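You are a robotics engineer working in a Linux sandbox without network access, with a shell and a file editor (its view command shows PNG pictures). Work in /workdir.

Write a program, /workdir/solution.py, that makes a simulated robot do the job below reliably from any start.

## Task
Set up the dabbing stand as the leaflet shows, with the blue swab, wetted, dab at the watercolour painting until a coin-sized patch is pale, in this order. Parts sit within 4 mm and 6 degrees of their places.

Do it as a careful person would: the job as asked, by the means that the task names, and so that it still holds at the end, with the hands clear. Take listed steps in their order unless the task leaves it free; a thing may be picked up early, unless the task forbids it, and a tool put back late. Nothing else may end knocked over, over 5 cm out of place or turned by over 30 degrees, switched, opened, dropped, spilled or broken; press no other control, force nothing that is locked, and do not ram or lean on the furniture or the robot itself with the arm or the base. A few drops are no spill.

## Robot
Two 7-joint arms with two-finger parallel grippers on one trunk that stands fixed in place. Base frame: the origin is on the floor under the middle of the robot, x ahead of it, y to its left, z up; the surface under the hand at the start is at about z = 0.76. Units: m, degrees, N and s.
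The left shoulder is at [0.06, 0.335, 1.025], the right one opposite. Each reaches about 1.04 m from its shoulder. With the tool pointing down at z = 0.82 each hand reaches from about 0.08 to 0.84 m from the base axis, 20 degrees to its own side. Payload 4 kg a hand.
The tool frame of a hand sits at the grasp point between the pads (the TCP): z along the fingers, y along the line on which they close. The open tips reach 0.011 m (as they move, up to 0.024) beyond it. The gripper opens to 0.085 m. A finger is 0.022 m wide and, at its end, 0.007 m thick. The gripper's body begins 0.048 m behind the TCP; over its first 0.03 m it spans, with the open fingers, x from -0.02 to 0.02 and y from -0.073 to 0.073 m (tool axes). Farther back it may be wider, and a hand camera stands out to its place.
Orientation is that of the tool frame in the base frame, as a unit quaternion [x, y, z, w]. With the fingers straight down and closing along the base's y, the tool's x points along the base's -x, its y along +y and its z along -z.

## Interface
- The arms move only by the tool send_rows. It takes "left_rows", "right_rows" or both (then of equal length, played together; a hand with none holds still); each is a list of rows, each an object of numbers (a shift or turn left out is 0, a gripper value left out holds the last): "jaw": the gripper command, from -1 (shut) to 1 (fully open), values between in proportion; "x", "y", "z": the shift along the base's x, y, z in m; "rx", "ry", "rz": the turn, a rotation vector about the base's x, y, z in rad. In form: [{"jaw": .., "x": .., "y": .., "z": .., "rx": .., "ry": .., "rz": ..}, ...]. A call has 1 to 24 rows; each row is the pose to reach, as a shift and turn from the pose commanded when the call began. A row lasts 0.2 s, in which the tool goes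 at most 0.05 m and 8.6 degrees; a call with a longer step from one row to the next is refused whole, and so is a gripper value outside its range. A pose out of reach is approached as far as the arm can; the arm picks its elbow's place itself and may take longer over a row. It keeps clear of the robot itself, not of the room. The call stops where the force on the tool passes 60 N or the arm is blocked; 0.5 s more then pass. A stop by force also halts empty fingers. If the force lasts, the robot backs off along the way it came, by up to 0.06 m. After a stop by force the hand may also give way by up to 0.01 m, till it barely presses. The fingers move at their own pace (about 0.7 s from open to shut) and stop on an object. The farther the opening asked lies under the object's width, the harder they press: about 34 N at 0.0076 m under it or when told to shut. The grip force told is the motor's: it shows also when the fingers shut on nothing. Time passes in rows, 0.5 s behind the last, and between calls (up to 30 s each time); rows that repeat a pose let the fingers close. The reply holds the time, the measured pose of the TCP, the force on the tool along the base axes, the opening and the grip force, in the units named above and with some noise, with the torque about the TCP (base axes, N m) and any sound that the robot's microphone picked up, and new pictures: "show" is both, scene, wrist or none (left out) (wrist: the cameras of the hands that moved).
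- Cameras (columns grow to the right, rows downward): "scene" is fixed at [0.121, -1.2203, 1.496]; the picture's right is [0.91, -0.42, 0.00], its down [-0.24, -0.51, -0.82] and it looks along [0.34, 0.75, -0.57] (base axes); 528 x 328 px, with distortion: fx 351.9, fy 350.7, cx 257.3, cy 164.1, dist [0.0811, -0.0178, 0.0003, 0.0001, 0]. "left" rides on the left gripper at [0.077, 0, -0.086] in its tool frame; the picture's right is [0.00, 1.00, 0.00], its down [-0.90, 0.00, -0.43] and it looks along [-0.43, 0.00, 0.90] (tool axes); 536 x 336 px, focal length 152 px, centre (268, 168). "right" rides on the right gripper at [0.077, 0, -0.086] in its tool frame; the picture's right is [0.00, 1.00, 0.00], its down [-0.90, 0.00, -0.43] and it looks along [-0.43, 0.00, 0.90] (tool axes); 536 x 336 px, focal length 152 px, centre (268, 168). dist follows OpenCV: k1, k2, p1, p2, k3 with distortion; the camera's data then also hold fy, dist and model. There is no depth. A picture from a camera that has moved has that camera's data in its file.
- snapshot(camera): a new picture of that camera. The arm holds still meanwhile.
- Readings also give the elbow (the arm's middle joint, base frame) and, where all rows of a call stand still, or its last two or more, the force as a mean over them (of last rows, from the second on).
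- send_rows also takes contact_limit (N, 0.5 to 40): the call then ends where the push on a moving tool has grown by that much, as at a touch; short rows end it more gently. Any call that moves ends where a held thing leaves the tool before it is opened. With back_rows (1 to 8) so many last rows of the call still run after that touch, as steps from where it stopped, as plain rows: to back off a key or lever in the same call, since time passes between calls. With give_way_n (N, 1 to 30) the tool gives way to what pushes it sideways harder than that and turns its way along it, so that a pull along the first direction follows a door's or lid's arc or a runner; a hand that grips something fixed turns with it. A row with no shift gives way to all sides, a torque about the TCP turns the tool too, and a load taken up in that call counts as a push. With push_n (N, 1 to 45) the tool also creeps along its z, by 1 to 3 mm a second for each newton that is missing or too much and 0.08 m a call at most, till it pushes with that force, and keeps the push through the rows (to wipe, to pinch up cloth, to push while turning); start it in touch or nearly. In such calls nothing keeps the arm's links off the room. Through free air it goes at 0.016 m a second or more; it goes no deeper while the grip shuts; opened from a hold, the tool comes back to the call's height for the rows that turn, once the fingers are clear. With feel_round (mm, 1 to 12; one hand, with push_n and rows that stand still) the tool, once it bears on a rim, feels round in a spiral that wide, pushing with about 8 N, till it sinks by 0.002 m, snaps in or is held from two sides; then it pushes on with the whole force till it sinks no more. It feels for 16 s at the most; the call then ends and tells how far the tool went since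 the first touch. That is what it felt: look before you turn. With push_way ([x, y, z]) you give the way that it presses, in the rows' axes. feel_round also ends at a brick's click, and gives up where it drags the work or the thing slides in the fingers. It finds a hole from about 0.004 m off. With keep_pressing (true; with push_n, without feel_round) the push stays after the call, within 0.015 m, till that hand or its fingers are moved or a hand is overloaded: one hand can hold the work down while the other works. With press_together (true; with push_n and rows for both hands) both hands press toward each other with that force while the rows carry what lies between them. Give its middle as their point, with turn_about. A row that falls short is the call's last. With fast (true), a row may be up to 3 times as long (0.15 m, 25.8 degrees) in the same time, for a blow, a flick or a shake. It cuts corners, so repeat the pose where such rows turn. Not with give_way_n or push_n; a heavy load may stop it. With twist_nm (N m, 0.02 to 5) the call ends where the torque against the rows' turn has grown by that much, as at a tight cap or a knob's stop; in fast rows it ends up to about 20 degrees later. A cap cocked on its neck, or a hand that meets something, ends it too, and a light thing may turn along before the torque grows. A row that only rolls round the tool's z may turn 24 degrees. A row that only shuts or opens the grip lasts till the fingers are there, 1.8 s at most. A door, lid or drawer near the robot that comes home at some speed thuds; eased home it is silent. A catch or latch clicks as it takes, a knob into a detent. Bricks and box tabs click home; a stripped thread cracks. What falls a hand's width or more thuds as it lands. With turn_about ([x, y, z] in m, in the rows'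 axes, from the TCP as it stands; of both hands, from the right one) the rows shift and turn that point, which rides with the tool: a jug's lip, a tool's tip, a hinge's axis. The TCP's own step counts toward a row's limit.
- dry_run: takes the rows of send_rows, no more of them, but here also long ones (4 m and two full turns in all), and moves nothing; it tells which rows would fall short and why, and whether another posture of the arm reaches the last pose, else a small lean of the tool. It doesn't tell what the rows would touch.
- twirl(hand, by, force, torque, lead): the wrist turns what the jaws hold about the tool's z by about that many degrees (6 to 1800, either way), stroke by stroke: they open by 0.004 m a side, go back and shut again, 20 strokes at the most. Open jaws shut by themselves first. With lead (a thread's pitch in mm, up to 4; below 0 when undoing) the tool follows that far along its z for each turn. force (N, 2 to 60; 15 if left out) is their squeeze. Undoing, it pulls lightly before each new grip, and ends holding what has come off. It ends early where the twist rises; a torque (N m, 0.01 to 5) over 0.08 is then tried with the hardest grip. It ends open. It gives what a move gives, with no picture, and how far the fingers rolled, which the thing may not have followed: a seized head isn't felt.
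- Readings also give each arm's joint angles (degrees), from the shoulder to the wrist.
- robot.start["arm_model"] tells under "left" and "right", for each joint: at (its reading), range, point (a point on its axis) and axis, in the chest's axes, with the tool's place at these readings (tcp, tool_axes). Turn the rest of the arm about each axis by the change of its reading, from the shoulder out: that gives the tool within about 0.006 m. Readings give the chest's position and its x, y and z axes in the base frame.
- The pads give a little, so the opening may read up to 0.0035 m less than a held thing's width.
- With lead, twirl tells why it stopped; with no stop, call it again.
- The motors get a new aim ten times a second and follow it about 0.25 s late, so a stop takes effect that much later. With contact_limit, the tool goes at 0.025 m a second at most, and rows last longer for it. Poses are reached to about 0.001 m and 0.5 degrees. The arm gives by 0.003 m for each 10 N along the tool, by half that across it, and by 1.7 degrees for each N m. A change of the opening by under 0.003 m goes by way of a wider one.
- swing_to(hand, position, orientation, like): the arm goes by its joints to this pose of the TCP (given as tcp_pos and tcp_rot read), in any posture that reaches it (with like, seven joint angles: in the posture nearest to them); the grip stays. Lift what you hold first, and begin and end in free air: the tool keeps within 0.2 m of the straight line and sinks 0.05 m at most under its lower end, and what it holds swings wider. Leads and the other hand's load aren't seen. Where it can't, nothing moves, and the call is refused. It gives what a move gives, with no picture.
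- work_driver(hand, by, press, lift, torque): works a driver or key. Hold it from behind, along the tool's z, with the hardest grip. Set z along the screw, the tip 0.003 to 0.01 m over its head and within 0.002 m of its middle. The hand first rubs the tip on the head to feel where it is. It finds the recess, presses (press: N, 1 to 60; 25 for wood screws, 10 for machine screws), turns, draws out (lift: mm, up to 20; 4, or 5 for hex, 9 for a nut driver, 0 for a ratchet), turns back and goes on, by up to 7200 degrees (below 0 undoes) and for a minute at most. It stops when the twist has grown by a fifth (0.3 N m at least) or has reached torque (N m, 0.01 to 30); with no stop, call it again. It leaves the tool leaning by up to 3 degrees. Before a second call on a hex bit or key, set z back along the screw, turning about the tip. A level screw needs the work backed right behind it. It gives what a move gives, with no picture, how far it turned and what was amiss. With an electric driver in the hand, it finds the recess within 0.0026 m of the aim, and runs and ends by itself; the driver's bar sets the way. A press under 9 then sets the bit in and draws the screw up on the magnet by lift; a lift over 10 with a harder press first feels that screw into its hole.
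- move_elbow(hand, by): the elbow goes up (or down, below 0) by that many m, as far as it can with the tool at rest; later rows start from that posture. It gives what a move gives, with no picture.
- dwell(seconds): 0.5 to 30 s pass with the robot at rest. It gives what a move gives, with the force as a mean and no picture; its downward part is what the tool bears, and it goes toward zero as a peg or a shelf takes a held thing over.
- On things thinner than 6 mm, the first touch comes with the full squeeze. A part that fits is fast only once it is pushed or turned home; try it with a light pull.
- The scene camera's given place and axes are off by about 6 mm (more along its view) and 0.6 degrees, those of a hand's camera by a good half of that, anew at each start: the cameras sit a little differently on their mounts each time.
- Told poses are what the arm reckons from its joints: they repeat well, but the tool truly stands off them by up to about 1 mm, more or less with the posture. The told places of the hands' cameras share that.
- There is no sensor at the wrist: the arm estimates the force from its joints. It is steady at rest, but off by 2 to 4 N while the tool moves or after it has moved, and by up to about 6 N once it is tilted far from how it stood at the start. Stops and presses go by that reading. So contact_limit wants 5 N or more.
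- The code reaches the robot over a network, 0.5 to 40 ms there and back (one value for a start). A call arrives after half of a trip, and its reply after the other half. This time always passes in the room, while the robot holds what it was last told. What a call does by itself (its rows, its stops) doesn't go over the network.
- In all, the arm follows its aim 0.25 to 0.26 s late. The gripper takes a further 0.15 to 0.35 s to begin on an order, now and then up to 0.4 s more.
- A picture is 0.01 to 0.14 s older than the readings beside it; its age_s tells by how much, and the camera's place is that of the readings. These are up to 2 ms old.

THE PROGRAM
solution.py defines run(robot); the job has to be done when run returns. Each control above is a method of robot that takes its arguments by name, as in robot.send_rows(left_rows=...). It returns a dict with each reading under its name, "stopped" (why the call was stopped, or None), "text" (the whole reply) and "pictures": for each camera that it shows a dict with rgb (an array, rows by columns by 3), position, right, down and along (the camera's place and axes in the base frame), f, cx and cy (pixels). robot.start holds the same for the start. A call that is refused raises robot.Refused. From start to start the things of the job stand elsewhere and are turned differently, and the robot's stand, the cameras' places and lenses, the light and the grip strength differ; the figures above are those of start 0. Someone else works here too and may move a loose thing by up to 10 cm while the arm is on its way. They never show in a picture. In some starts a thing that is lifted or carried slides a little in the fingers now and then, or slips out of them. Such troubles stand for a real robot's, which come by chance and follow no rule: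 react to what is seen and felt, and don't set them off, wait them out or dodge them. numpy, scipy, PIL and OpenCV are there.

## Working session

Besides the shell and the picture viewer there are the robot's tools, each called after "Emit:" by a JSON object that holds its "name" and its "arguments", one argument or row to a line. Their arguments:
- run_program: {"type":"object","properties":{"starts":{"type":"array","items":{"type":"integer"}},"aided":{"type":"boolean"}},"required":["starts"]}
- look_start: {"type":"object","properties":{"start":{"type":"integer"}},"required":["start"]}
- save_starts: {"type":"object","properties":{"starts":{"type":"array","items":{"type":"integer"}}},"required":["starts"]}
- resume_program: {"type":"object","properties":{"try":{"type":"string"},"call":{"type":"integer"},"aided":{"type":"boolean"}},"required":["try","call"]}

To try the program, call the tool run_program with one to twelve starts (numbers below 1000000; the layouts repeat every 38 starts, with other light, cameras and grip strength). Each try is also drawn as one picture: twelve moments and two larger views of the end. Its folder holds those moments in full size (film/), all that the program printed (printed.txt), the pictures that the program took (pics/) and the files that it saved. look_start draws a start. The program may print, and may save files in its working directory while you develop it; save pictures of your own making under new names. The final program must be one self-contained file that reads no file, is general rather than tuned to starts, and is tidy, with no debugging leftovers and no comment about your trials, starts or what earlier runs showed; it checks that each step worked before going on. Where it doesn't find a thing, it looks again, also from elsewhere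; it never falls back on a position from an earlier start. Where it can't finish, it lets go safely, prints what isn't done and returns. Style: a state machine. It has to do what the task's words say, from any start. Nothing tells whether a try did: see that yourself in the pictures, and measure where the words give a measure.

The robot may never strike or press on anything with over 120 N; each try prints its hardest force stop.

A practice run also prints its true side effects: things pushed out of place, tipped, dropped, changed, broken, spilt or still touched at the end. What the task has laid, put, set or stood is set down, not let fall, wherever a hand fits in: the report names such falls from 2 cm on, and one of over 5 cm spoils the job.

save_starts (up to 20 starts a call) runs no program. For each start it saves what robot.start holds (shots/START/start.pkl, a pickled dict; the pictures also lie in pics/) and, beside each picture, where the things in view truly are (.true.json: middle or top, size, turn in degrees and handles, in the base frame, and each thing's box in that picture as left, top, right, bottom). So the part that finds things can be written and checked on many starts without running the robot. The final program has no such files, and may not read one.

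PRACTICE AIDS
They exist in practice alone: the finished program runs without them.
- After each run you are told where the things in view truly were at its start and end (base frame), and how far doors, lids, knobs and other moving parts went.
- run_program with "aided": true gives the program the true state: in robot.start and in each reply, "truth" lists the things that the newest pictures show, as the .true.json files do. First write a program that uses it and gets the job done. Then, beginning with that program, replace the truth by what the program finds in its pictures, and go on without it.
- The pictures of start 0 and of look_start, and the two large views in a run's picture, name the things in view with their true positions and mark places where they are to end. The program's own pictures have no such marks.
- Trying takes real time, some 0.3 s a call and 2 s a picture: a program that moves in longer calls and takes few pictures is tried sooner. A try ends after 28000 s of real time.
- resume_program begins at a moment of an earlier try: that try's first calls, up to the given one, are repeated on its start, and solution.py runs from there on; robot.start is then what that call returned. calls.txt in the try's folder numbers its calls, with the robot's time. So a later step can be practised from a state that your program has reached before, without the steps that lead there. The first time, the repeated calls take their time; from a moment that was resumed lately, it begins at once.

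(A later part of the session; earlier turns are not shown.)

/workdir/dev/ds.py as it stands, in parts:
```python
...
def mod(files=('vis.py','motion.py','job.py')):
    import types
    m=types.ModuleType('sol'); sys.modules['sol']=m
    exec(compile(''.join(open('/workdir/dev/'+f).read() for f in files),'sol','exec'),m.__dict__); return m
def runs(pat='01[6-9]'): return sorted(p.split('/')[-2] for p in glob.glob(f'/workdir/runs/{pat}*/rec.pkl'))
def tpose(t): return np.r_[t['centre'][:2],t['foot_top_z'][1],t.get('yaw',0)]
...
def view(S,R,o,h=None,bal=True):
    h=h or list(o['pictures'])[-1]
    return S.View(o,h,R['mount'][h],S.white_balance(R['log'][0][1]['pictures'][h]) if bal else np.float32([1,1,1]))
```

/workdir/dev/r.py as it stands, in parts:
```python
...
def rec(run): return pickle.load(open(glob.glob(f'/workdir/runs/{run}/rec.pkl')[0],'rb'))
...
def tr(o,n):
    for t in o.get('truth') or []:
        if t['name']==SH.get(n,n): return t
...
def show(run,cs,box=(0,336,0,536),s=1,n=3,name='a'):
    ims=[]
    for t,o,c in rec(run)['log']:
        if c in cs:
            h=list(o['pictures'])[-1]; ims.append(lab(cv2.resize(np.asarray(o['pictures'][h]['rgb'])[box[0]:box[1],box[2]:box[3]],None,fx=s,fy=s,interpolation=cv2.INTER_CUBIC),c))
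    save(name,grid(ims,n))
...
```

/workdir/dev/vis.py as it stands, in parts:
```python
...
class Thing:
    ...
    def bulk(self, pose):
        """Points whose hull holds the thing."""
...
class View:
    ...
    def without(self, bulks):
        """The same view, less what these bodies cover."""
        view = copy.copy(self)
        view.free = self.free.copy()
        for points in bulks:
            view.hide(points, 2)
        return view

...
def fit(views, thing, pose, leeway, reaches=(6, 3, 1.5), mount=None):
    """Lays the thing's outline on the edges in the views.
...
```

View /workdir/v/a.png

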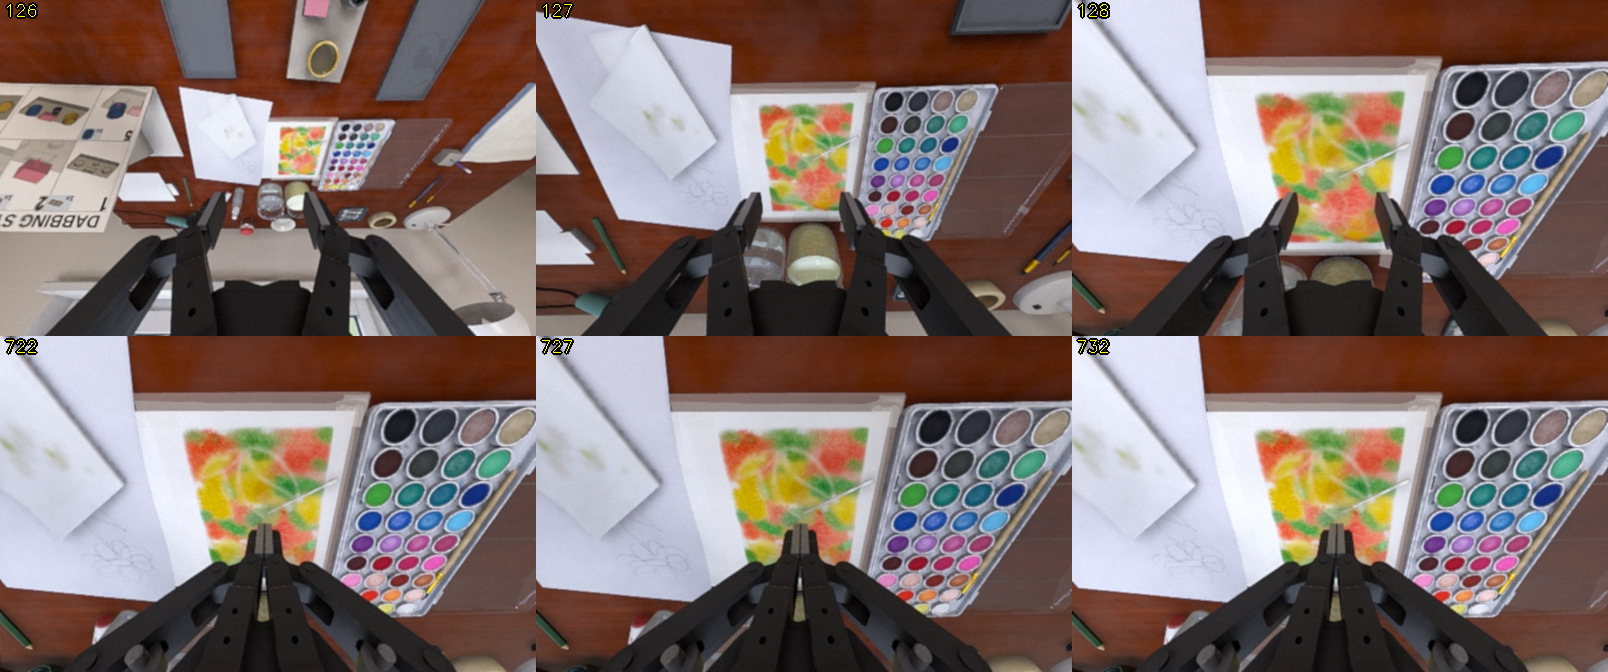

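```bash
cd /workdir/dev; python3 r.py 025_start1059 136 245 | grep -v "fit \|look_at\|dry" | cut -c1-190
```

```text
136 262s take_swab/swab_in_holder/use/go_home l [0.4002 0.2199 1.0994] y-0 t0.1 w0.0640 F [ 1. -1.  1.]   
137 266s take_swab/swab_in_holder/look l [0.7225 0.3054 0.9002] y81 t8.1 w0.0604 F [0. 0. 0.]   
138 270s take_swab/swab_in_holder/look l [0.6944 0.3385 0.8663] y11 t35.1 w0.0404 F [0. 0. 2.]   
139 272s take_swab/close_on_swab/go l [0.7235 0.345  0.8485] y11 t35.7 w0.0204 F [-1. -2. -0.] {'contact_limit': 8}  
140 275s take_swab/close_on_swab/go l [0.7229 0.3437 0.8186] y11 t35.7 w0.0204 F [-1. -2.  1.] {'contact_limit': 6}  
141 276s take_swab/close_on_swab/grip l [0.7235 0.345  0.8181] y11 t35.7 w0.0028 F [-1. -2.  1.] {'contact_limit': 40}  
142 278s take_swab/go l [0.7232 0.3442 0.8489] y11 t35.8 w0.0028 F [-1. -2. -0.]   
143 279s decide l [0.7232 0.3443 0.849 ] y11 t35.8 w0.0028 F [-1. -2. -0.] {'contact_limit': 40}  
145 282s wet_swab/carry_swab/look l [0.4432 0.0569 0.8976] y-29 t35.5 w0.0000 F [ 1. -2. -1.]  16 (left hand): the held thing left the tool; the commanded pose is now the measured one 
146 283s decide l [0.4439 0.0581 0.8974] y-29 t35.4 w0.0000 F [ 1. -1. -1.] {'contact_limit': 40}  
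147 284s use/go_home/withdraw/go l [0.444  0.0583 0.9496] y-29 t35.4 w0.0000 F [ 1. -1. -1.]   
148 287s use/go_home/withdraw/go l [0.401  0.2209 1.0989] y0 t0.3 w0.0000 F [ 1.  1. -1.]   
149 288s recover_swab/find_swab/use/go_home l [0.4002 0.2196 1.0999] y-0 t0.1 w0.0000 F [ 2.  2. -2.]   
154 300s use/go_home/withdraw/go l [0.6064 0.177  0.8907] y69 t24.9 w0.0852 F [-1. -1.  1.]   
155 302s use/go_home/withdraw/go l [0.606  0.1768 0.9504] y68 t24.8 w0.0852 F [ 0. -0.  0.]   
156 305s use/go_home/withdraw/go l [0.3998 0.2204 1.0999] y-0 t0.3 w0.0852 F [ 1. -0. -0.]   
157 306s ver_swab/plan_swab_grasp/use/go_home l [0.4001 0.2204 1.1001] y-0 t0.2 w0.0852 F [ 1. -0.  0.]   
158 snapshot
160 311s recover_swab/look l [0.5831 0.1907 0.9674] y155 t0.3 w0.0604 F [ 1.  2. -0.]   
161 317s recover_swab/look l [0.6059 0.1874 0.8568] y175 t55.0 w0.0604 F [ 0. -2.  1.]   
162 319s recover_swab/close_on_swab/go l [0.6067 0.187  0.8106] y175 t55.0 w0.0204 F [ 0. -2. -1.] {'contact_limit': 8}  
163 322s recover_swab/close_on_swab/go l [0.6067 0.1878 0.7909] y175 t55.2 w0.0204 F [-0. -2.  1.] {'contact_limit': 6} 9 (left hand): the force on the tool changed by as much as was asked; 
164 323s recover_swab/close_on_swab/grip l [0.6067 0.1874 0.7911] y175 t54.9 w0.0024 F [ 0. -2.  1.] {'contact_limit': 40}  
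165 324s recover_swab/go l [0.6066 0.1878 0.8015] y175 t54.9 w0.0000 F [-0. -2. -0.]  4 (left hand): the held thing left the tool; the commanded pose is now the measured one 
166 325s decide l [0.6064 0.1877 0.8011] y175 t54.9 w0.0000 F [ 0. -2.  0.] {'contact_limit': 40}  
167 326s use/go_home/withdraw/go l [0.6064 0.1875 0.8893] y175 t54.8 w0.0000 F [ 0. -1. -2.]   
168 328s use/go_home/withdraw/go l [0.6064 0.1876 0.9498] y175 t54.9 w0.0000 F [-1. -2. -1.]   
169 333s use/go_home/withdraw/go l [0.4305 0.2152 1.0776] y26 t7.8 w0.0000 F [ 2. -1. -0.]   
170 335s use/go_home/withdraw/go l [0.3998 0.22   1.0994] y-0 t0.4 w0.0000 F [-1. -1. -1.]   
171 349s recover_swab/find_swab/use/go_home l [0.4    0.2201 1.0998] y0 t0.0 w0.0000 F [ 0.  0. -1.]   
176 363s use/go_home/withdraw/go l [0.6132 0.184  0.8903] y70 t25.0 w0.0852 F [-1. -1.  1.]   
177 364s use/go_home/withdraw/go l [0.6126 0.1841 0.9498] y70 t25.1 w0.0852 F [-1.  0. -0.]   
178 367s use/go_home/withdraw/go l [0.4    0.2198 1.1002] y0 t0.2 w0.0852 F [ 0.  0. -0.]   
179 368s ver_swab/plan_swab_grasp/use/go_home l [0.4002 0.2199 1.1001] y0 t0.2 w0.0852 F [-0.  0.  0.]   
180 snapshot
182 374s recover_swab/look l [0.582  0.191  0.9667] y155 t0.1 w0.0600 F [-1.  0.  1.]   
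183 379s recover_swab/look l [0.6052 0.187  0.8561] y175 t55.0 w0.0600 F [-0. -2.  2.]   
184 382s recover_swab/close_on_swab/go l [0.6058 0.1871 0.8114] y175 t55.0 w0.0200 F [-0. -2.  0.] {'contact_limit': 8}  
185 384s recover_swab/close_on_swab/go l [0.6063 0.1869 0.7909] y175 t55.0 w0.0200 F [-1. -3.  2.] {'contact_limit': 6} 9 (left hand): the force on the tool changed by as much as was asked; 
186 385s recover_swab/close_on_swab/grip l [0.606  0.1874 0.7906] y175 t55.1 w0.0028 F [-1. -1.  4.] {'contact_limit': 40}  
187 387s recover_swab/go l [0.6062 0.1864 0.8562] y175 t55.0 w0.0028 F [ 0. -1. -1.]   
188 389s recover_swab/go l [0.6057 0.1867 0.9476] y175 t46.3 w0.0000 F [ 0. -1.  0.]  8 (left hand): the held thing left the tool; the commanded pose is now the measured one 
189 390s decide l [0.6054 0.1868 0.9472] y175 t46.3 w0.0000 F [ 0. -0.  0.] {'contact_limit': 40}  
190 391s use/go_home/withdraw/go l [0.6053 0.1869 0.9495] y175 t46.3 w0.0000 F [ 0. -1. -0.]   
191 397s use/go_home/withdraw/go l [0.4229 0.2156 1.0825] y20 t5.3 w0.0000 F [ 1.  1. -0.]   
192 398s use/go_home/withdraw/go l [0.3993 0.2205 1.0999] y-0 t0.2 w0.0000 F [ 0. -0. -0.]   
193 410s recover_swab/find_swab/use/go_home l [0.3999 0.2196 1.1   ] y0 t0.3 w0.0000 F [ 0. -1.  0.]   
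198 424s plan_swab_grasp/use/withdraw/go l [0.6129 0.1845 0.8899] y70 t25.1 w0.0852 F [ 1. -0.  2.]   
199 425s plan_swab_grasp/use/withdraw/go l [0.6129 0.1841 0.9499] y70 t25.1 w0.0852 F [ 0. -0. -1.]   
200 428s plan_swab_grasp/use/withdraw/go l [0.3296 0.5799 1.0203] y70 t0.3 w0.0852 F [-1. -0.  0.]   
201 431s use/go_home/withdraw/go r [ 0.3992 -0.2195  1.0995] y-0 t0.3 w0.0644 F [-2. -1. -0.]   
202 432s ver_swab/plan_swab_grasp/use/go_home r [ 0.3997 -0.2196  1.0998] y-0 t0.3 w0.0644 F [-1. -0.  1.]   
203 snapshot
205 438s recover_swab/look r [0.5232 0.0776 0.9722] y-156 t0.2 w0.0608 F [-2. -1. -1.]   
206 442s recover_swab/look r [0.6054 0.1868 0.8559] y178 t55.0 w0.0608 F [-1.  3.  2.]   
207 445s recover_swab/close_on_swab/go r [0.6058 0.1872 0.8106] y178 t55.0 w0.0204 F [-0.  2.  2.] {'contact_limit': 8}  
208 447s recover_swab/close_on_swab/go r [0.6057 0.1869 0.7901] y178 t55.2 w0.0204 F [-3.  3.  1.] {'contact_limit': 6} 9 (right hand): the force on the tool changed by as much as was asked;
209 448s recover_swab/close_on_swab/grip r [0.6057 0.1869 0.7901] y178 t55.2 w0.0028 F [-3.  3.  1.] {'contact_limit': 40}  
210 450s recover_swab/go r [0.6054 0.1864 0.8566] y178 t55.0 w0.0028 F [-2.  3.  0.]   
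211 454s recover_swab/go r [0.5442 0.1276 0.9507] y178 t0.3 w0.0028 F [-1.  0. -1.]   
212 455s decide r [0.5442 0.1276 0.9502] y178 t0.3 w0.0028 F [-1.  0. -0.] {'contact_limit': 40}  
228 460s carry_swab/go_home/withdraw/go r [ 0.4213 -0.1694  1.0783] y-27 t0.2 w0.0028 F [ 2. -0. -0.]   
229 462s carry_swab/go_home/withdraw/go r [ 0.4    -0.2207  1.0999] y0 t0.1 w0.0028 F [-2.  2. -0.]   
230 463s stand_swab/carry_swab/go_home r [ 0.4    -0.2203  1.1003] y0 t0.1 w0.0028 F [-2.  1.  0.]   
231 463s decide r [ 0.3999 -0.2203  1.1003] y0 t0.1 w0.0028 F [-2.  1.  0.] {'contact_limit': 40}  
232 464s use/go_home/withdraw/go r [ 0.3999 -0.2203  1.1003] y0 t0.1 w0.0028 F [-2.  1.  0.]   
233 465s stand_swab/use/go_home r [ 0.3999 -0.2203  1.1003] y0 t0.1 w0.0028 F [-2.  1.  0.]   
234 snapshot
236 469s stand_swab/carry_swab/look r [0.4809 0.2598 0.8971] y44 t35.0 w0.0028 F [-1.  2.  0.]   
237 470s stand_swab/go r [0.4806 0.2596 0.8256] y44 t35.0 w0.0028 F [-0.  1.  2.]   
238 472s stand_swab/go r [0.482  0.2597 0.8127] y44 t35.1 w0.0028 F [-0.  2.  5.] {'contact_limit': 6}  
239 474s stand_swab/grip r [0.4822 0.2598 0.8108] y44 t35.1 w0.0200 F [-0.  2.  1.] {'contact_limit': 40}  
240 475s stand_swab/go r [0.4576 0.2352 0.8603] y44 t35.1 w0.0200 F [-0.  3.  1.]   
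241 476s find_swab/use/withdraw/go r [0.458  0.2355 0.8897] y44 t35.1 w0.0200 F [-1.  4.  0.]   
242 478s find_swab/use/withdraw/go r [0.4573 0.2356 0.9498] y44 t35.1 w0.0200 F [ 1.  1. -0.]   
243 483s find_swab/use/withdraw/go r [ 0.3292 -0.58    1.0197] y-70 t0.2 w0.0200 F [-1.  1.  0.]   
244 486s use/go_home/withdraw/go l [0.3997 0.2193 1.0999] y-0 t0.3 w0.0852 F [ 1.  2. -2.]   
245 487s recover_swab/find_swab/use/go_home l [0.4001 0.2202 1.0993] y-0 t0.1 w0.0852 F [-0.  0. -1.]   
```

```bash
cd /workdir/dev; ls ../runs/025_start1059; ls ../runs/025_start1059/film
```

```text
calls.txt
film
film.png
pics
printed.txt
rec.pkl
solution.py
00_0s.png
01_53s.png
02_92s.png
03_151s.png
04_237s.png
05_373s.png
06_521s.png
07_716s.png
08_899s.png
09_1111s.png
10_1300s.png
11_1553s.png
```

```bash
cd /workdir/runs; grep -c "has left the fingers" 01[6-9]*/printed.txt 02*/printed.txt | grep -v ":0"; grep "has left the fingers" 01[6-9]*/printed.txt 02*/printed.txt | grep -v swab; cd ../dev; python3 r.py 025_start1059 355 495 | grep -v "fit \|look_at\|dry\|withdraw/go .*w0.0852\|withdraw/go .*w0.0200\|withdraw/go .*w0.0000 F \[[^]]*\]   $" | cut -c1-190
```

```text
017_start2/printed.txt:1
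017_start3/printed.txt:2
017_start4/printed.txt:1
017_start6/printed.txt:1
019_start10/printed.txt:1
019_start15/printed.txt:1
020_start12/printed.txt:1
020_start13/printed.txt:1
020_start16/printed.txt:1
020_start6/printed.txt:1
020_start7/printed.txt:1
021_start12/printed.txt:1
021_start13/printed.txt:1
021_start4/printed.txt:1
021_start7/printed.txt:1
022_start12/printed.txt:2
022_start4/printed.txt:2
022_start7/printed.txt:2
023_start10/printed.txt:2
023_start3/printed.txt:1
024_start1026/printed.txt:2
024_start1027/printed.txt:3
024_start1034/printed.txt:1
025_start1053/printed.txt:1
025_start1059/printed.txt:8
017_start2/printed.txt:The blue cup has left the fingers.
019_start10/printed.txt:The yellow cup has left the fingers.
024_start1026/printed.txt:The blue cup has left the fingers.
024_start1034/printed.txt:The yellow cup has left the fingers.
025_start1053/printed.txt:The yellow cup has left the fingers.
025_start1059/printed.txt:The blue cup has left the fingers.
356 716s recover_swab/look r [0.4552 0.2102 0.9493] y-141 t1.6 w0.0600 F [-1. -0. -0.]   
357 719s recover_swab/look r [0.5163 0.2944 0.8492] y-141 t54.9 w0.0600 F [-1.  3.  3.]   
358 722s recover_swab/close_on_swab/go r [0.5153 0.2948 0.8043] y-141 t54.9 w0.0200 F [0. 3. 4.] {'contact_limit': 8}  
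359 724s recover_swab/close_on_swab/go r [0.5162 0.294  0.7828] y-141 t55.3 w0.0200 F [0. 2. 5.] {'contact_limit': 6} 10 (right hand): the force on the tool changed by as much as was asked; 
360 726s recover_swab/close_on_swab/grip r [0.5163 0.2939 0.7829] y-141 t54.9 w0.0028 F [-0.  3.  4.] {'contact_limit': 40}  
361 728s recover_swab/go r [0.5161 0.2934 0.8488] y-141 t54.9 w0.0000 F [2. 2. 2.]  7 (right hand): the held thing left the tool; the commanded pose is now the measured one 
362 729s decide r [0.5161 0.2933 0.8486] y-141 t54.9 w0.0000 F [1. 2. 2.] {'contact_limit': 40}  
367 741s recover_swab/find_swab/use/go_home l [0.3999 0.2199 1.0994] y-0 t0.3 w0.0852 F [-1. -0. -0.]   
375 760s ver_swab/plan_swab_grasp/use/go_home l [0.3998 0.22   1.1   ] y-0 t0.1 w0.0852 F [1. 1. 0.]   
376 snapshot
378 765s recover_swab/look l [0.4846 0.2729 0.9922] y159 t0.2 w0.0604 F [ 1. -1.  1.]   
379 771s recover_swab/look l [0.5178 0.2936 0.858 ] y-139 t55.0 w0.0604 F [-1. -1.  2.]   
380 772s recover_swab/look l [0.5173 0.2939 0.8496] y-139 t55.0 w0.0604 F [ 0. -1.  2.]   
381 774s recover_swab/close_on_swab/go l [0.5174 0.2931 0.8047] y-139 t55.0 w0.0204 F [ 0. -1.  1.] {'contact_limit': 8}  
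382 777s recover_swab/close_on_swab/go l [0.5173 0.2934 0.7826] y-139 t55.0 w0.0204 F [-1. -2.  4.] {'contact_limit': 6} 9 (left hand): the force on the tool changed by as much as was asked;
383 778s recover_swab/close_on_swab/grip l [0.5173 0.2935 0.7828] y-139 t54.9 w0.0028 F [-1. -2.  2.] {'contact_limit': 40}  
384 780s recover_swab/go l [0.5171 0.294  0.8495] y-139 t54.9 w0.0028 F [-1. -2.  1.]   
385 784s recover_swab/go l [0.5181 0.2938 0.9502] y-139 t0.2 w0.0028 F [-1. -0.  1.]   
386 784s decide l [0.5177 0.2938 0.95  ] y-139 t0.3 w0.0028 F [-1. -0.  0.] {'contact_limit': 40}  
387 787s use/go_home/withdraw/go l [0.4848 0.2733 0.9916] y161 t0.2 w0.0000 F [-0.  1. -0.]  12 (left hand): the held thing left the tool; the commanded pose is now the measured one 
388 796s stand_swab/use/go_home l [0.4    0.2202 1.1   ] y0 t0.1 w0.0000 F [ 0.  2. -0.]   
389 snapshot
391 799s stand_swab/carry_swab/look l [0.4875 0.3268 0.8981] y51 t35.0 w0.0000 F [-1. -0.  0.]   
392 800s decide l [0.4875 0.3267 0.8981] y51 t35.0 w0.0000 F [-0. -1.  0.] {'contact_limit': 40}  
395 805s recover_swab/find_swab/use/go_home l [0.4006 0.2199 1.0999] y0 t0.2 w0.0000 F [-1.  0.  1.]   
403 824s ver_swab/plan_swab_grasp/use/go_home l [0.4002 0.2201 1.1002] y0 t0.1 w0.0852 F [-0.  0.  0.]   
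404 snapshot
408 853s ver_swab/plan_swab_grasp/use/go_home r [ 0.3997 -0.2204  1.0995] y-0 t0.3 w0.0000 F [-1. -0. -1.]   
409 snapshot
411 859s recover_swab/look r [0.4135 0.1984 0.9617] y-155 t0.4 w0.0604 F [-1. -0. -0.]   
412 863s recover_swab/look r [0.4409 0.2732 0.8489] y-168 t54.7 w0.0604 F [-1.  2.  3.]   
413 866s recover_swab/close_on_swab/go r [0.4393 0.2735 0.8043] y-168 t54.7 w0.0204 F [-0.  4.  3.] {'contact_limit': 8}  
414 868s recover_swab/close_on_swab/go r [0.4399 0.2736 0.7827] y-168 t54.7 w0.0204 F [-1.  2.  3.] {'contact_limit': 6} 9 (right hand): the force on the tool changed by as much as was asked
415 869s recover_swab/close_on_swab/grip r [0.441  0.2731 0.7829] y-168 t54.7 w0.0028 F [-0.  2.  2.] {'contact_limit': 40}  
416 871s recover_swab/go r [0.4402 0.2728 0.8488] y-168 t55.1 w0.0028 F [ 1.  3. -0.]   
417 875s recover_swab/go r [0.4158 0.2324 0.9501] y-168 t0.2 w0.0028 F [-2.  2. -0.]   
418 875s decide r [0.4157 0.2323 0.9499] y-168 t0.2 w0.0028 F [-2.  2. -1.] {'contact_limit': 40}  
419 877s use/go_home/withdraw/go r [0.4135 0.1356 0.9817] y-132 t0.7 w0.0000 F [-2. -0.  1.]  8 (right hand): the held thing left the tool; the commanded pose is now the measured one 
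420 886s stand_swab/use/go_home r [ 0.4001 -0.2199  1.0997] y0 t0.3 w0.0000 F [-2.  1. -0.]   
421 snapshot
423 889s stand_swab/carry_swab/look r [0.4817 0.2596 0.8964] y44 t34.9 w0.0000 F [-2.  1.  1.]   
424 890s decide r [0.4818 0.2596 0.8968] y44 t35.0 w0.0000 F [-2.  2.  1.] {'contact_limit': 40}  
428 900s recover_swab/find_swab/use/go_home l [0.3998 0.2199 1.0996] y-0 t0.0 w0.0852 F [-0.  1. -0.]   
445 945s ver_swab/plan_swab_grasp/use/go_home l [0.3998 0.2198 1.0999] y-0 t0.1 w0.0852 F [ 0.  0. -0.]   
446 snapshot
450 951s recover_swab/look l [0.3775 0.1954 0.9923] y156 t0.3 w0.0600 F [ 0. -1.  1.]   
451 956s recover_swab/look l [0.3686 0.187  0.8582] y-143 t55.2 w0.0600 F [-0. -2.  3.]   
452 957s recover_swab/look l [0.3695 0.1862 0.8501] y-143 t55.1 w0.0600 F [-0. -2.  3.]   
453 960s recover_swab/close_on_swab/go l [0.3692 0.1869 0.8051] y-143 t55.1 w0.0200 F [-2. -2.  2.] {'contact_limit': 8}  
454 962s recover_swab/close_on_swab/go l [0.3698 0.1865 0.7826] y-143 t55.1 w0.0200 F [ 0. -3.  4.] {'contact_limit': 6} 9 (left hand): the force on the tool changed by as much as was asked;
455 964s recover_swab/close_on_swab/grip l [0.3698 0.1863 0.7828] y-143 t55.2 w0.0032 F [ 1. -2.  4.] {'contact_limit': 40}  
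456 966s recover_swab/go l [0.3686 0.1861 0.8505] y-143 t55.1 w0.0028 F [-1. -2.  0.]   
457 969s recover_swab/go l [0.369  0.1863 0.9501] y-143 t0.1 w0.0028 F [-0.  0.  1.]   
458 970s decide l [0.3688 0.1863 0.95  ] y-143 t0.1 w0.0028 F [-0.  0.  1.] {'contact_limit': 40}  
459 975s use/go_home/withdraw/go l [0.3913 0.2105 1.0582] y61 t0.1 w0.0028 F [-1. -1.  1.]   
460 978s use/go_home/withdraw/go l [0.3994 0.2198 1.0997] y0 t0.3 w0.0028 F [-0. -1.  0.]   
461 982s stand_swab/use/go_home l [0.3998 0.2198 1.0997] y-0 t0.5 w0.0028 F [-1.  0. -1.]   
462 snapshot
464 986s stand_swab/carry_swab/look l [0.4819 0.2616 0.8976] y42 t35.0 w0.0028 F [-1. -1.  3.]   
465 987s stand_swab/go l [0.4817 0.2612 0.8294] y42 t35.0 w0.0028 F [-0. -1.  2.]   
466 989s stand_swab/go l [0.4821 0.2616 0.8141] y42 t35.0 w0.0028 F [-1. -2.  2.] {'contact_limit': 6}  
467 990s stand_swab/grip l [0.482  0.2616 0.8141] y42 t35.0 w0.0200 F [-1. -2.  2.] {'contact_limit': 40}  
468 992s stand_swab/go l [0.4564 0.238  0.8634] y42 t35.0 w0.0200 F [-0. -1.  0.]   
472 999s recover_swab/find_swab/use/go_home l [0.3994 0.2203 1.0997] y0 t0.1 w0.0200 F [ 1. -0. -0.]   
477 1011s use/go_home/withdraw/go l [0.5111 0.2798 0.8898] y78 t25.1 w0.0848 F [ 0. -0.  1.]   
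478 1013s use/go_home/withdraw/go l [0.5115 0.2805 0.9502] y78 t25.1 w0.0848 F [-2. -1.  1.]   
479 1016s use/go_home/withdraw/go l [0.4003 0.219  1.0999] y-0 t0.1 w0.0848 F [ 1.  1. -1.]   
480 1017s ver_swab/plan_swab_grasp/use/go_home l [0.4003 0.2201 1.1001] y-0 t0.1 w0.0848 F [0. 0. 0.]   
481 snapshot
483 1022s recover_swab/look l [0.5013 0.2642 0.9504] y107 t29.7 w0.0600 F [-0.  0.  1.]   
484 1024s recover_swab/look l [0.5013 0.2641 0.8879] y107 t35.2 w0.0600 F [-1. -2.  1.]   
485 1027s recover_swab/close_on_swab/go l [0.5014 0.2647 0.842 ] y107 t35.3 w0.0200 F [ 0. -0.  3.] {'contact_limit': 8}  
486 1030s recover_swab/close_on_swab/go l [0.5018 0.2638 0.8125] y107 t35.2 w0.0200 F [-1. -1.  3.] {'contact_limit': 6}  
487 1031s recover_swab/close_on_swab/grip l [0.5019 0.2638 0.8125] y107 t35.2 w0.0028 F [-1. -1.  3.] {'contact_limit': 40}  
488 1034s recover_swab/go l [0.5018 0.2639 0.888 ] y107 t35.2 w0.0000 F [-1. -1.  1.]  8 (left hand): the held thing left the tool; the commanded pose is now the measured one 
489 1034s decide l [0.5017 0.264  0.8878] y107 t35.2 w0.0000 F [-1. -1.  1.] {'contact_limit': 40}  
493 1042s recover_swab/find_swab/use/go_home l [0.4002 0.2198 1.0997] y0 t0.1 w0.0000 F [ 0. -1. -1.]   
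```

```bash
cd /workdir/dev; cat ds.py; python3 r.py 025_start1059 103 121 | cut -c1-200; python3 -c "
from r import *
show('025_start1059',[104],s=2,n=1)"
```

```text
import sys; sys.path.insert(0,'/workdir/dev')
from r import *
import importlib.util
def mod(files=('vis.py','motion.py','job.py')):
    import types
    m=types.ModuleType('sol'); sys.modules['sol']=m
    exec(compile(''.join(open('/workdir/dev/'+f).read() for f in files),'sol','exec'),m.__dict__); return m
def runs(pat='01[6-9]'): return sorted(p.split('/')[-2] for p in glob.glob(f'/workdir/runs/{pat}*/rec.pkl'))
def tpose(t): return np.r_[t['centre'][:2],t['foot_top_z'][1],t.get('yaw',0)]
def crop(V,P,half=40,s=4):
    u,v=V.project(np.array([P[:3]]))[0]; im=V.rgb*255
    M=np.float32([[s,0,-s*(u-half)],[0,s,-s*(v-half)]])
    return cv2.warpAffine(im,M,(2*half*s,2*half*s),flags=cv2.INTER_CUBIC)
def view(S,R,o,h=None,bal=True):
    h=h or list(o['pictures'])[-1]
    return S.View(o,h,R['mount'][h],S.white_balance(R['log'][0][1]['pictures'][h]) if bal else np.float32([1,1,1]))
103 193s seat_part/go l [0.5073 0.0782 0.8726] y15 t0.2 w0.0508 F [ 1.  1. -2.]   
104 196s seat_part/look l [ 0.3216 -0.0854  0.8723] y-4 t0.3 w0.0508 F [ 1.  1. -1.]   
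      fit fit_stand stand 1 [ 0.4007 -0.0924  0.784 ] 175.4 m0.75 v0.37 err [-4.2597 -0.4116  0.    ] -0.6
105 197s seat_part/lower_into/go l [ 0.3165 -0.0855  0.8596] y-4 t0.2 w0.0508 F [ 1. -0. -0.]   
106 200s seat_part/lower_into/go l [ 0.3164 -0.0858  0.8294] y-4 t0.3 w0.0508 F [ 1. -0.  0.] {'contact_limit': 8}  
107 202s seat_part/lower_into/go l [ 0.3173 -0.086   0.8207] y-4 t0.3 w0.0508 F [-1. -0.  1.] {'contact_limit': 7} 7 (left hand): the force on the tool changed by as much as was asked; the commanded p
108 202s seat_part/lower_into/look l [ 0.3168 -0.0858  0.8207] y-4 t0.3 w0.0508 F [ 1. -1.  0.] {'contact_limit': 40}  
109 210s seat_part/lower_into l [ 0.3128 -0.0964  0.8206] y-5 t0.1 w0.0508 F [ 0. -1.  4.] {'push_n': 10, 'feel_round': 4}  
110 211s decide l [ 0.3128 -0.0964  0.8206] y-5 t0.2 w0.0508 F [ 0. -1.  4.] {'contact_limit': 40}  
111 213s seat_part/go l [ 0.3133 -0.0949  0.8705] y-5 t0.3 w0.0508 F [ 0. -1. -2.]   
112 214s seat_part/look l [ 0.3172 -0.0847  0.8698] y-5 t0.3 w0.0508 F [-0. -1. -1.]   
      fit fit_stand stand 1 [ 0.4052 -0.0929  0.784 ] 175.4 m1.00 v0.34 err [ 0.2279 -0.8937  0.    ] -0.6
113 216s seat_part/lower_into/go l [ 0.3215 -0.0847  0.8565] y-5 t0.3 w0.0508 F [-1. -0. -0.]   
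114 218s seat_part/lower_into/go l [ 0.3214 -0.0843  0.8261] y-5 t0.3 w0.0508 F [-0.  0.  0.] {'contact_limit': 8}  
115 220s seat_part/lower_into/go l [ 0.3213 -0.0865  0.8087] y-5 t0.4 w0.0508 F [-0.  1.  4.] {'contact_limit': 7}  
116 222s seat_part/grip l [ 0.3213 -0.0865  0.8087] y-5 t0.6 w0.0640 F [ 0. -0.  1.] {'contact_limit': 40}  
117 224s seat_part/look l [ 0.3218 -0.0864  0.8687] y-4 t0.3 w0.0640 F [-1.  0. -0.]   
      fit fit_part blue cup 1 [ 0.3209 -0.0869  0.816 ] 175.4 m1.00 v1.00 err [-0.0775 -0.9284 -0.0102] -50.6
118 225s use/go_home/withdraw/go l [ 0.321  -0.0861  0.8879] y-4 t0.3 w0.0640 F [-0. -1. -0.]   
119 227s use/go_home/withdraw/go l [ 0.3212 -0.0861  0.947 ] y-5 t0.3 w0.0640 F [ 1. -0. -1.]   
120 229s use/go_home/withdraw/go l [0.4003 0.2218 1.0969] y-0 t0.4 w0.0640 F [ 0. -0. -1.]   
121 230s check_stand/use/go_home l [0.4003 0.22   1.1001] y-0 t0.4 w0.0640 F [ 0.  0. -1.]   
```

View /workdir/v/a.png

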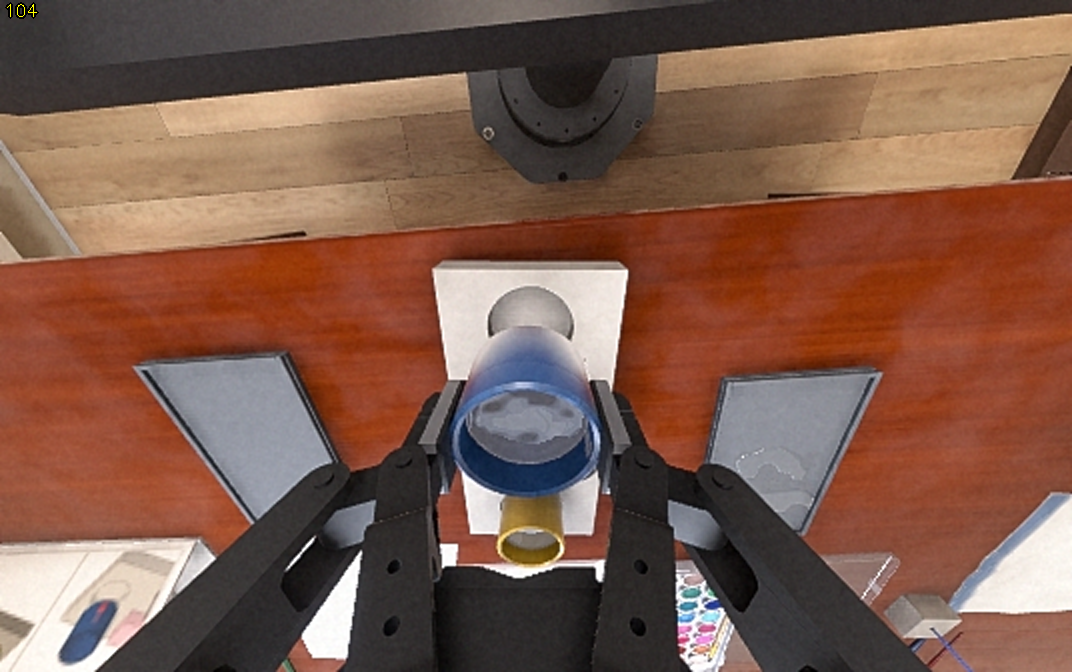

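```bash
cd /workdir/dev; cat > t50.py <<'E'
from ds import *
S=mod()
parts={p.name:p for p in S.SEATS}
rows=[]
for run in runs('02[345]'):
    R=rec(run); pics={c:(t,o) for t,o,c in R['log']}
    prev=None; seated=[]
    order=list(S.SEATS)
    for c,fn,name,nv,pose,m,v in R['fits']:
        if name!='stand' or c not in pics: continue
        t,o=pics[c]
        if 'seat_part/look' in t and prev is not None and fn=='fit_stand':
            T=tr(o,'stand')
            h=list(o['pictures'])[-1]
            V=view(S,R,o,h)
            bul=[]
            for p,n in zip(order,('block','pot','yellow','blue')):
                P=tr(o,n)
                if P and 'foot_top_z' in P: bul.append(p.bulk(tpose(P)))
            V=V.without(bul)
            if T:
                out=[]
                for reaches in ((8,4,2,1.5),(2,1.5)):
                    r=S.fit([V],S.STAND,prev,(0.02,0,8),reaches)
                    out.append((r.match,np.linalg.norm(r.pose[:2]-T['centre'][:2])*1000))
                e0=np.linalg.norm(prev[:2]-T['centre'][:2])*1000
                rows.append((*out[0],*out[1],e0))
                if min(out[0][0],out[1][0])<0.85 or max(out[0][1],out[1][1])>1.6: print(run,c,np.round(rows[-1],2))
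        if m>0.7: prev=np.r_[pose[:2],0.784,pose[3]]
a=np.array(rows); print(len(a),np.percentile(a,[5,50,95],axis=0))
E
timeout 550 python3 t50.py
```

```text
023_start15 98 [0.99 1.74 0.99 1.71 0.6 ]
024_start1026 76 [0.85 0.62 0.85 0.62 0.32]
024_start1046 64 [1.   1.71 1.   1.71 1.48]
024_start1049 73 [0.81 0.85 0.82 1.12 1.13]
025_start1056 99 [0.75 1.49 0.76 1.43 1.43]
025_start1056 99 [0.77 1.46 0.77 1.47 1.42]
025_start1056 99 [0.77 1.46 0.77 1.47 1.42]
025_start1059 104 [0.75 4.28 0.99 0.86 0.54]
025_start1059 112 [1.   0.94 0.73 5.13 4.28]
123 [[0.8686 0.2591 0.8646 0.2593 0.259 ]
 [1.     0.6903 1.     0.6767 0.6823]
 [1.     1.4649 1.     1.4694 1.6273]]
```

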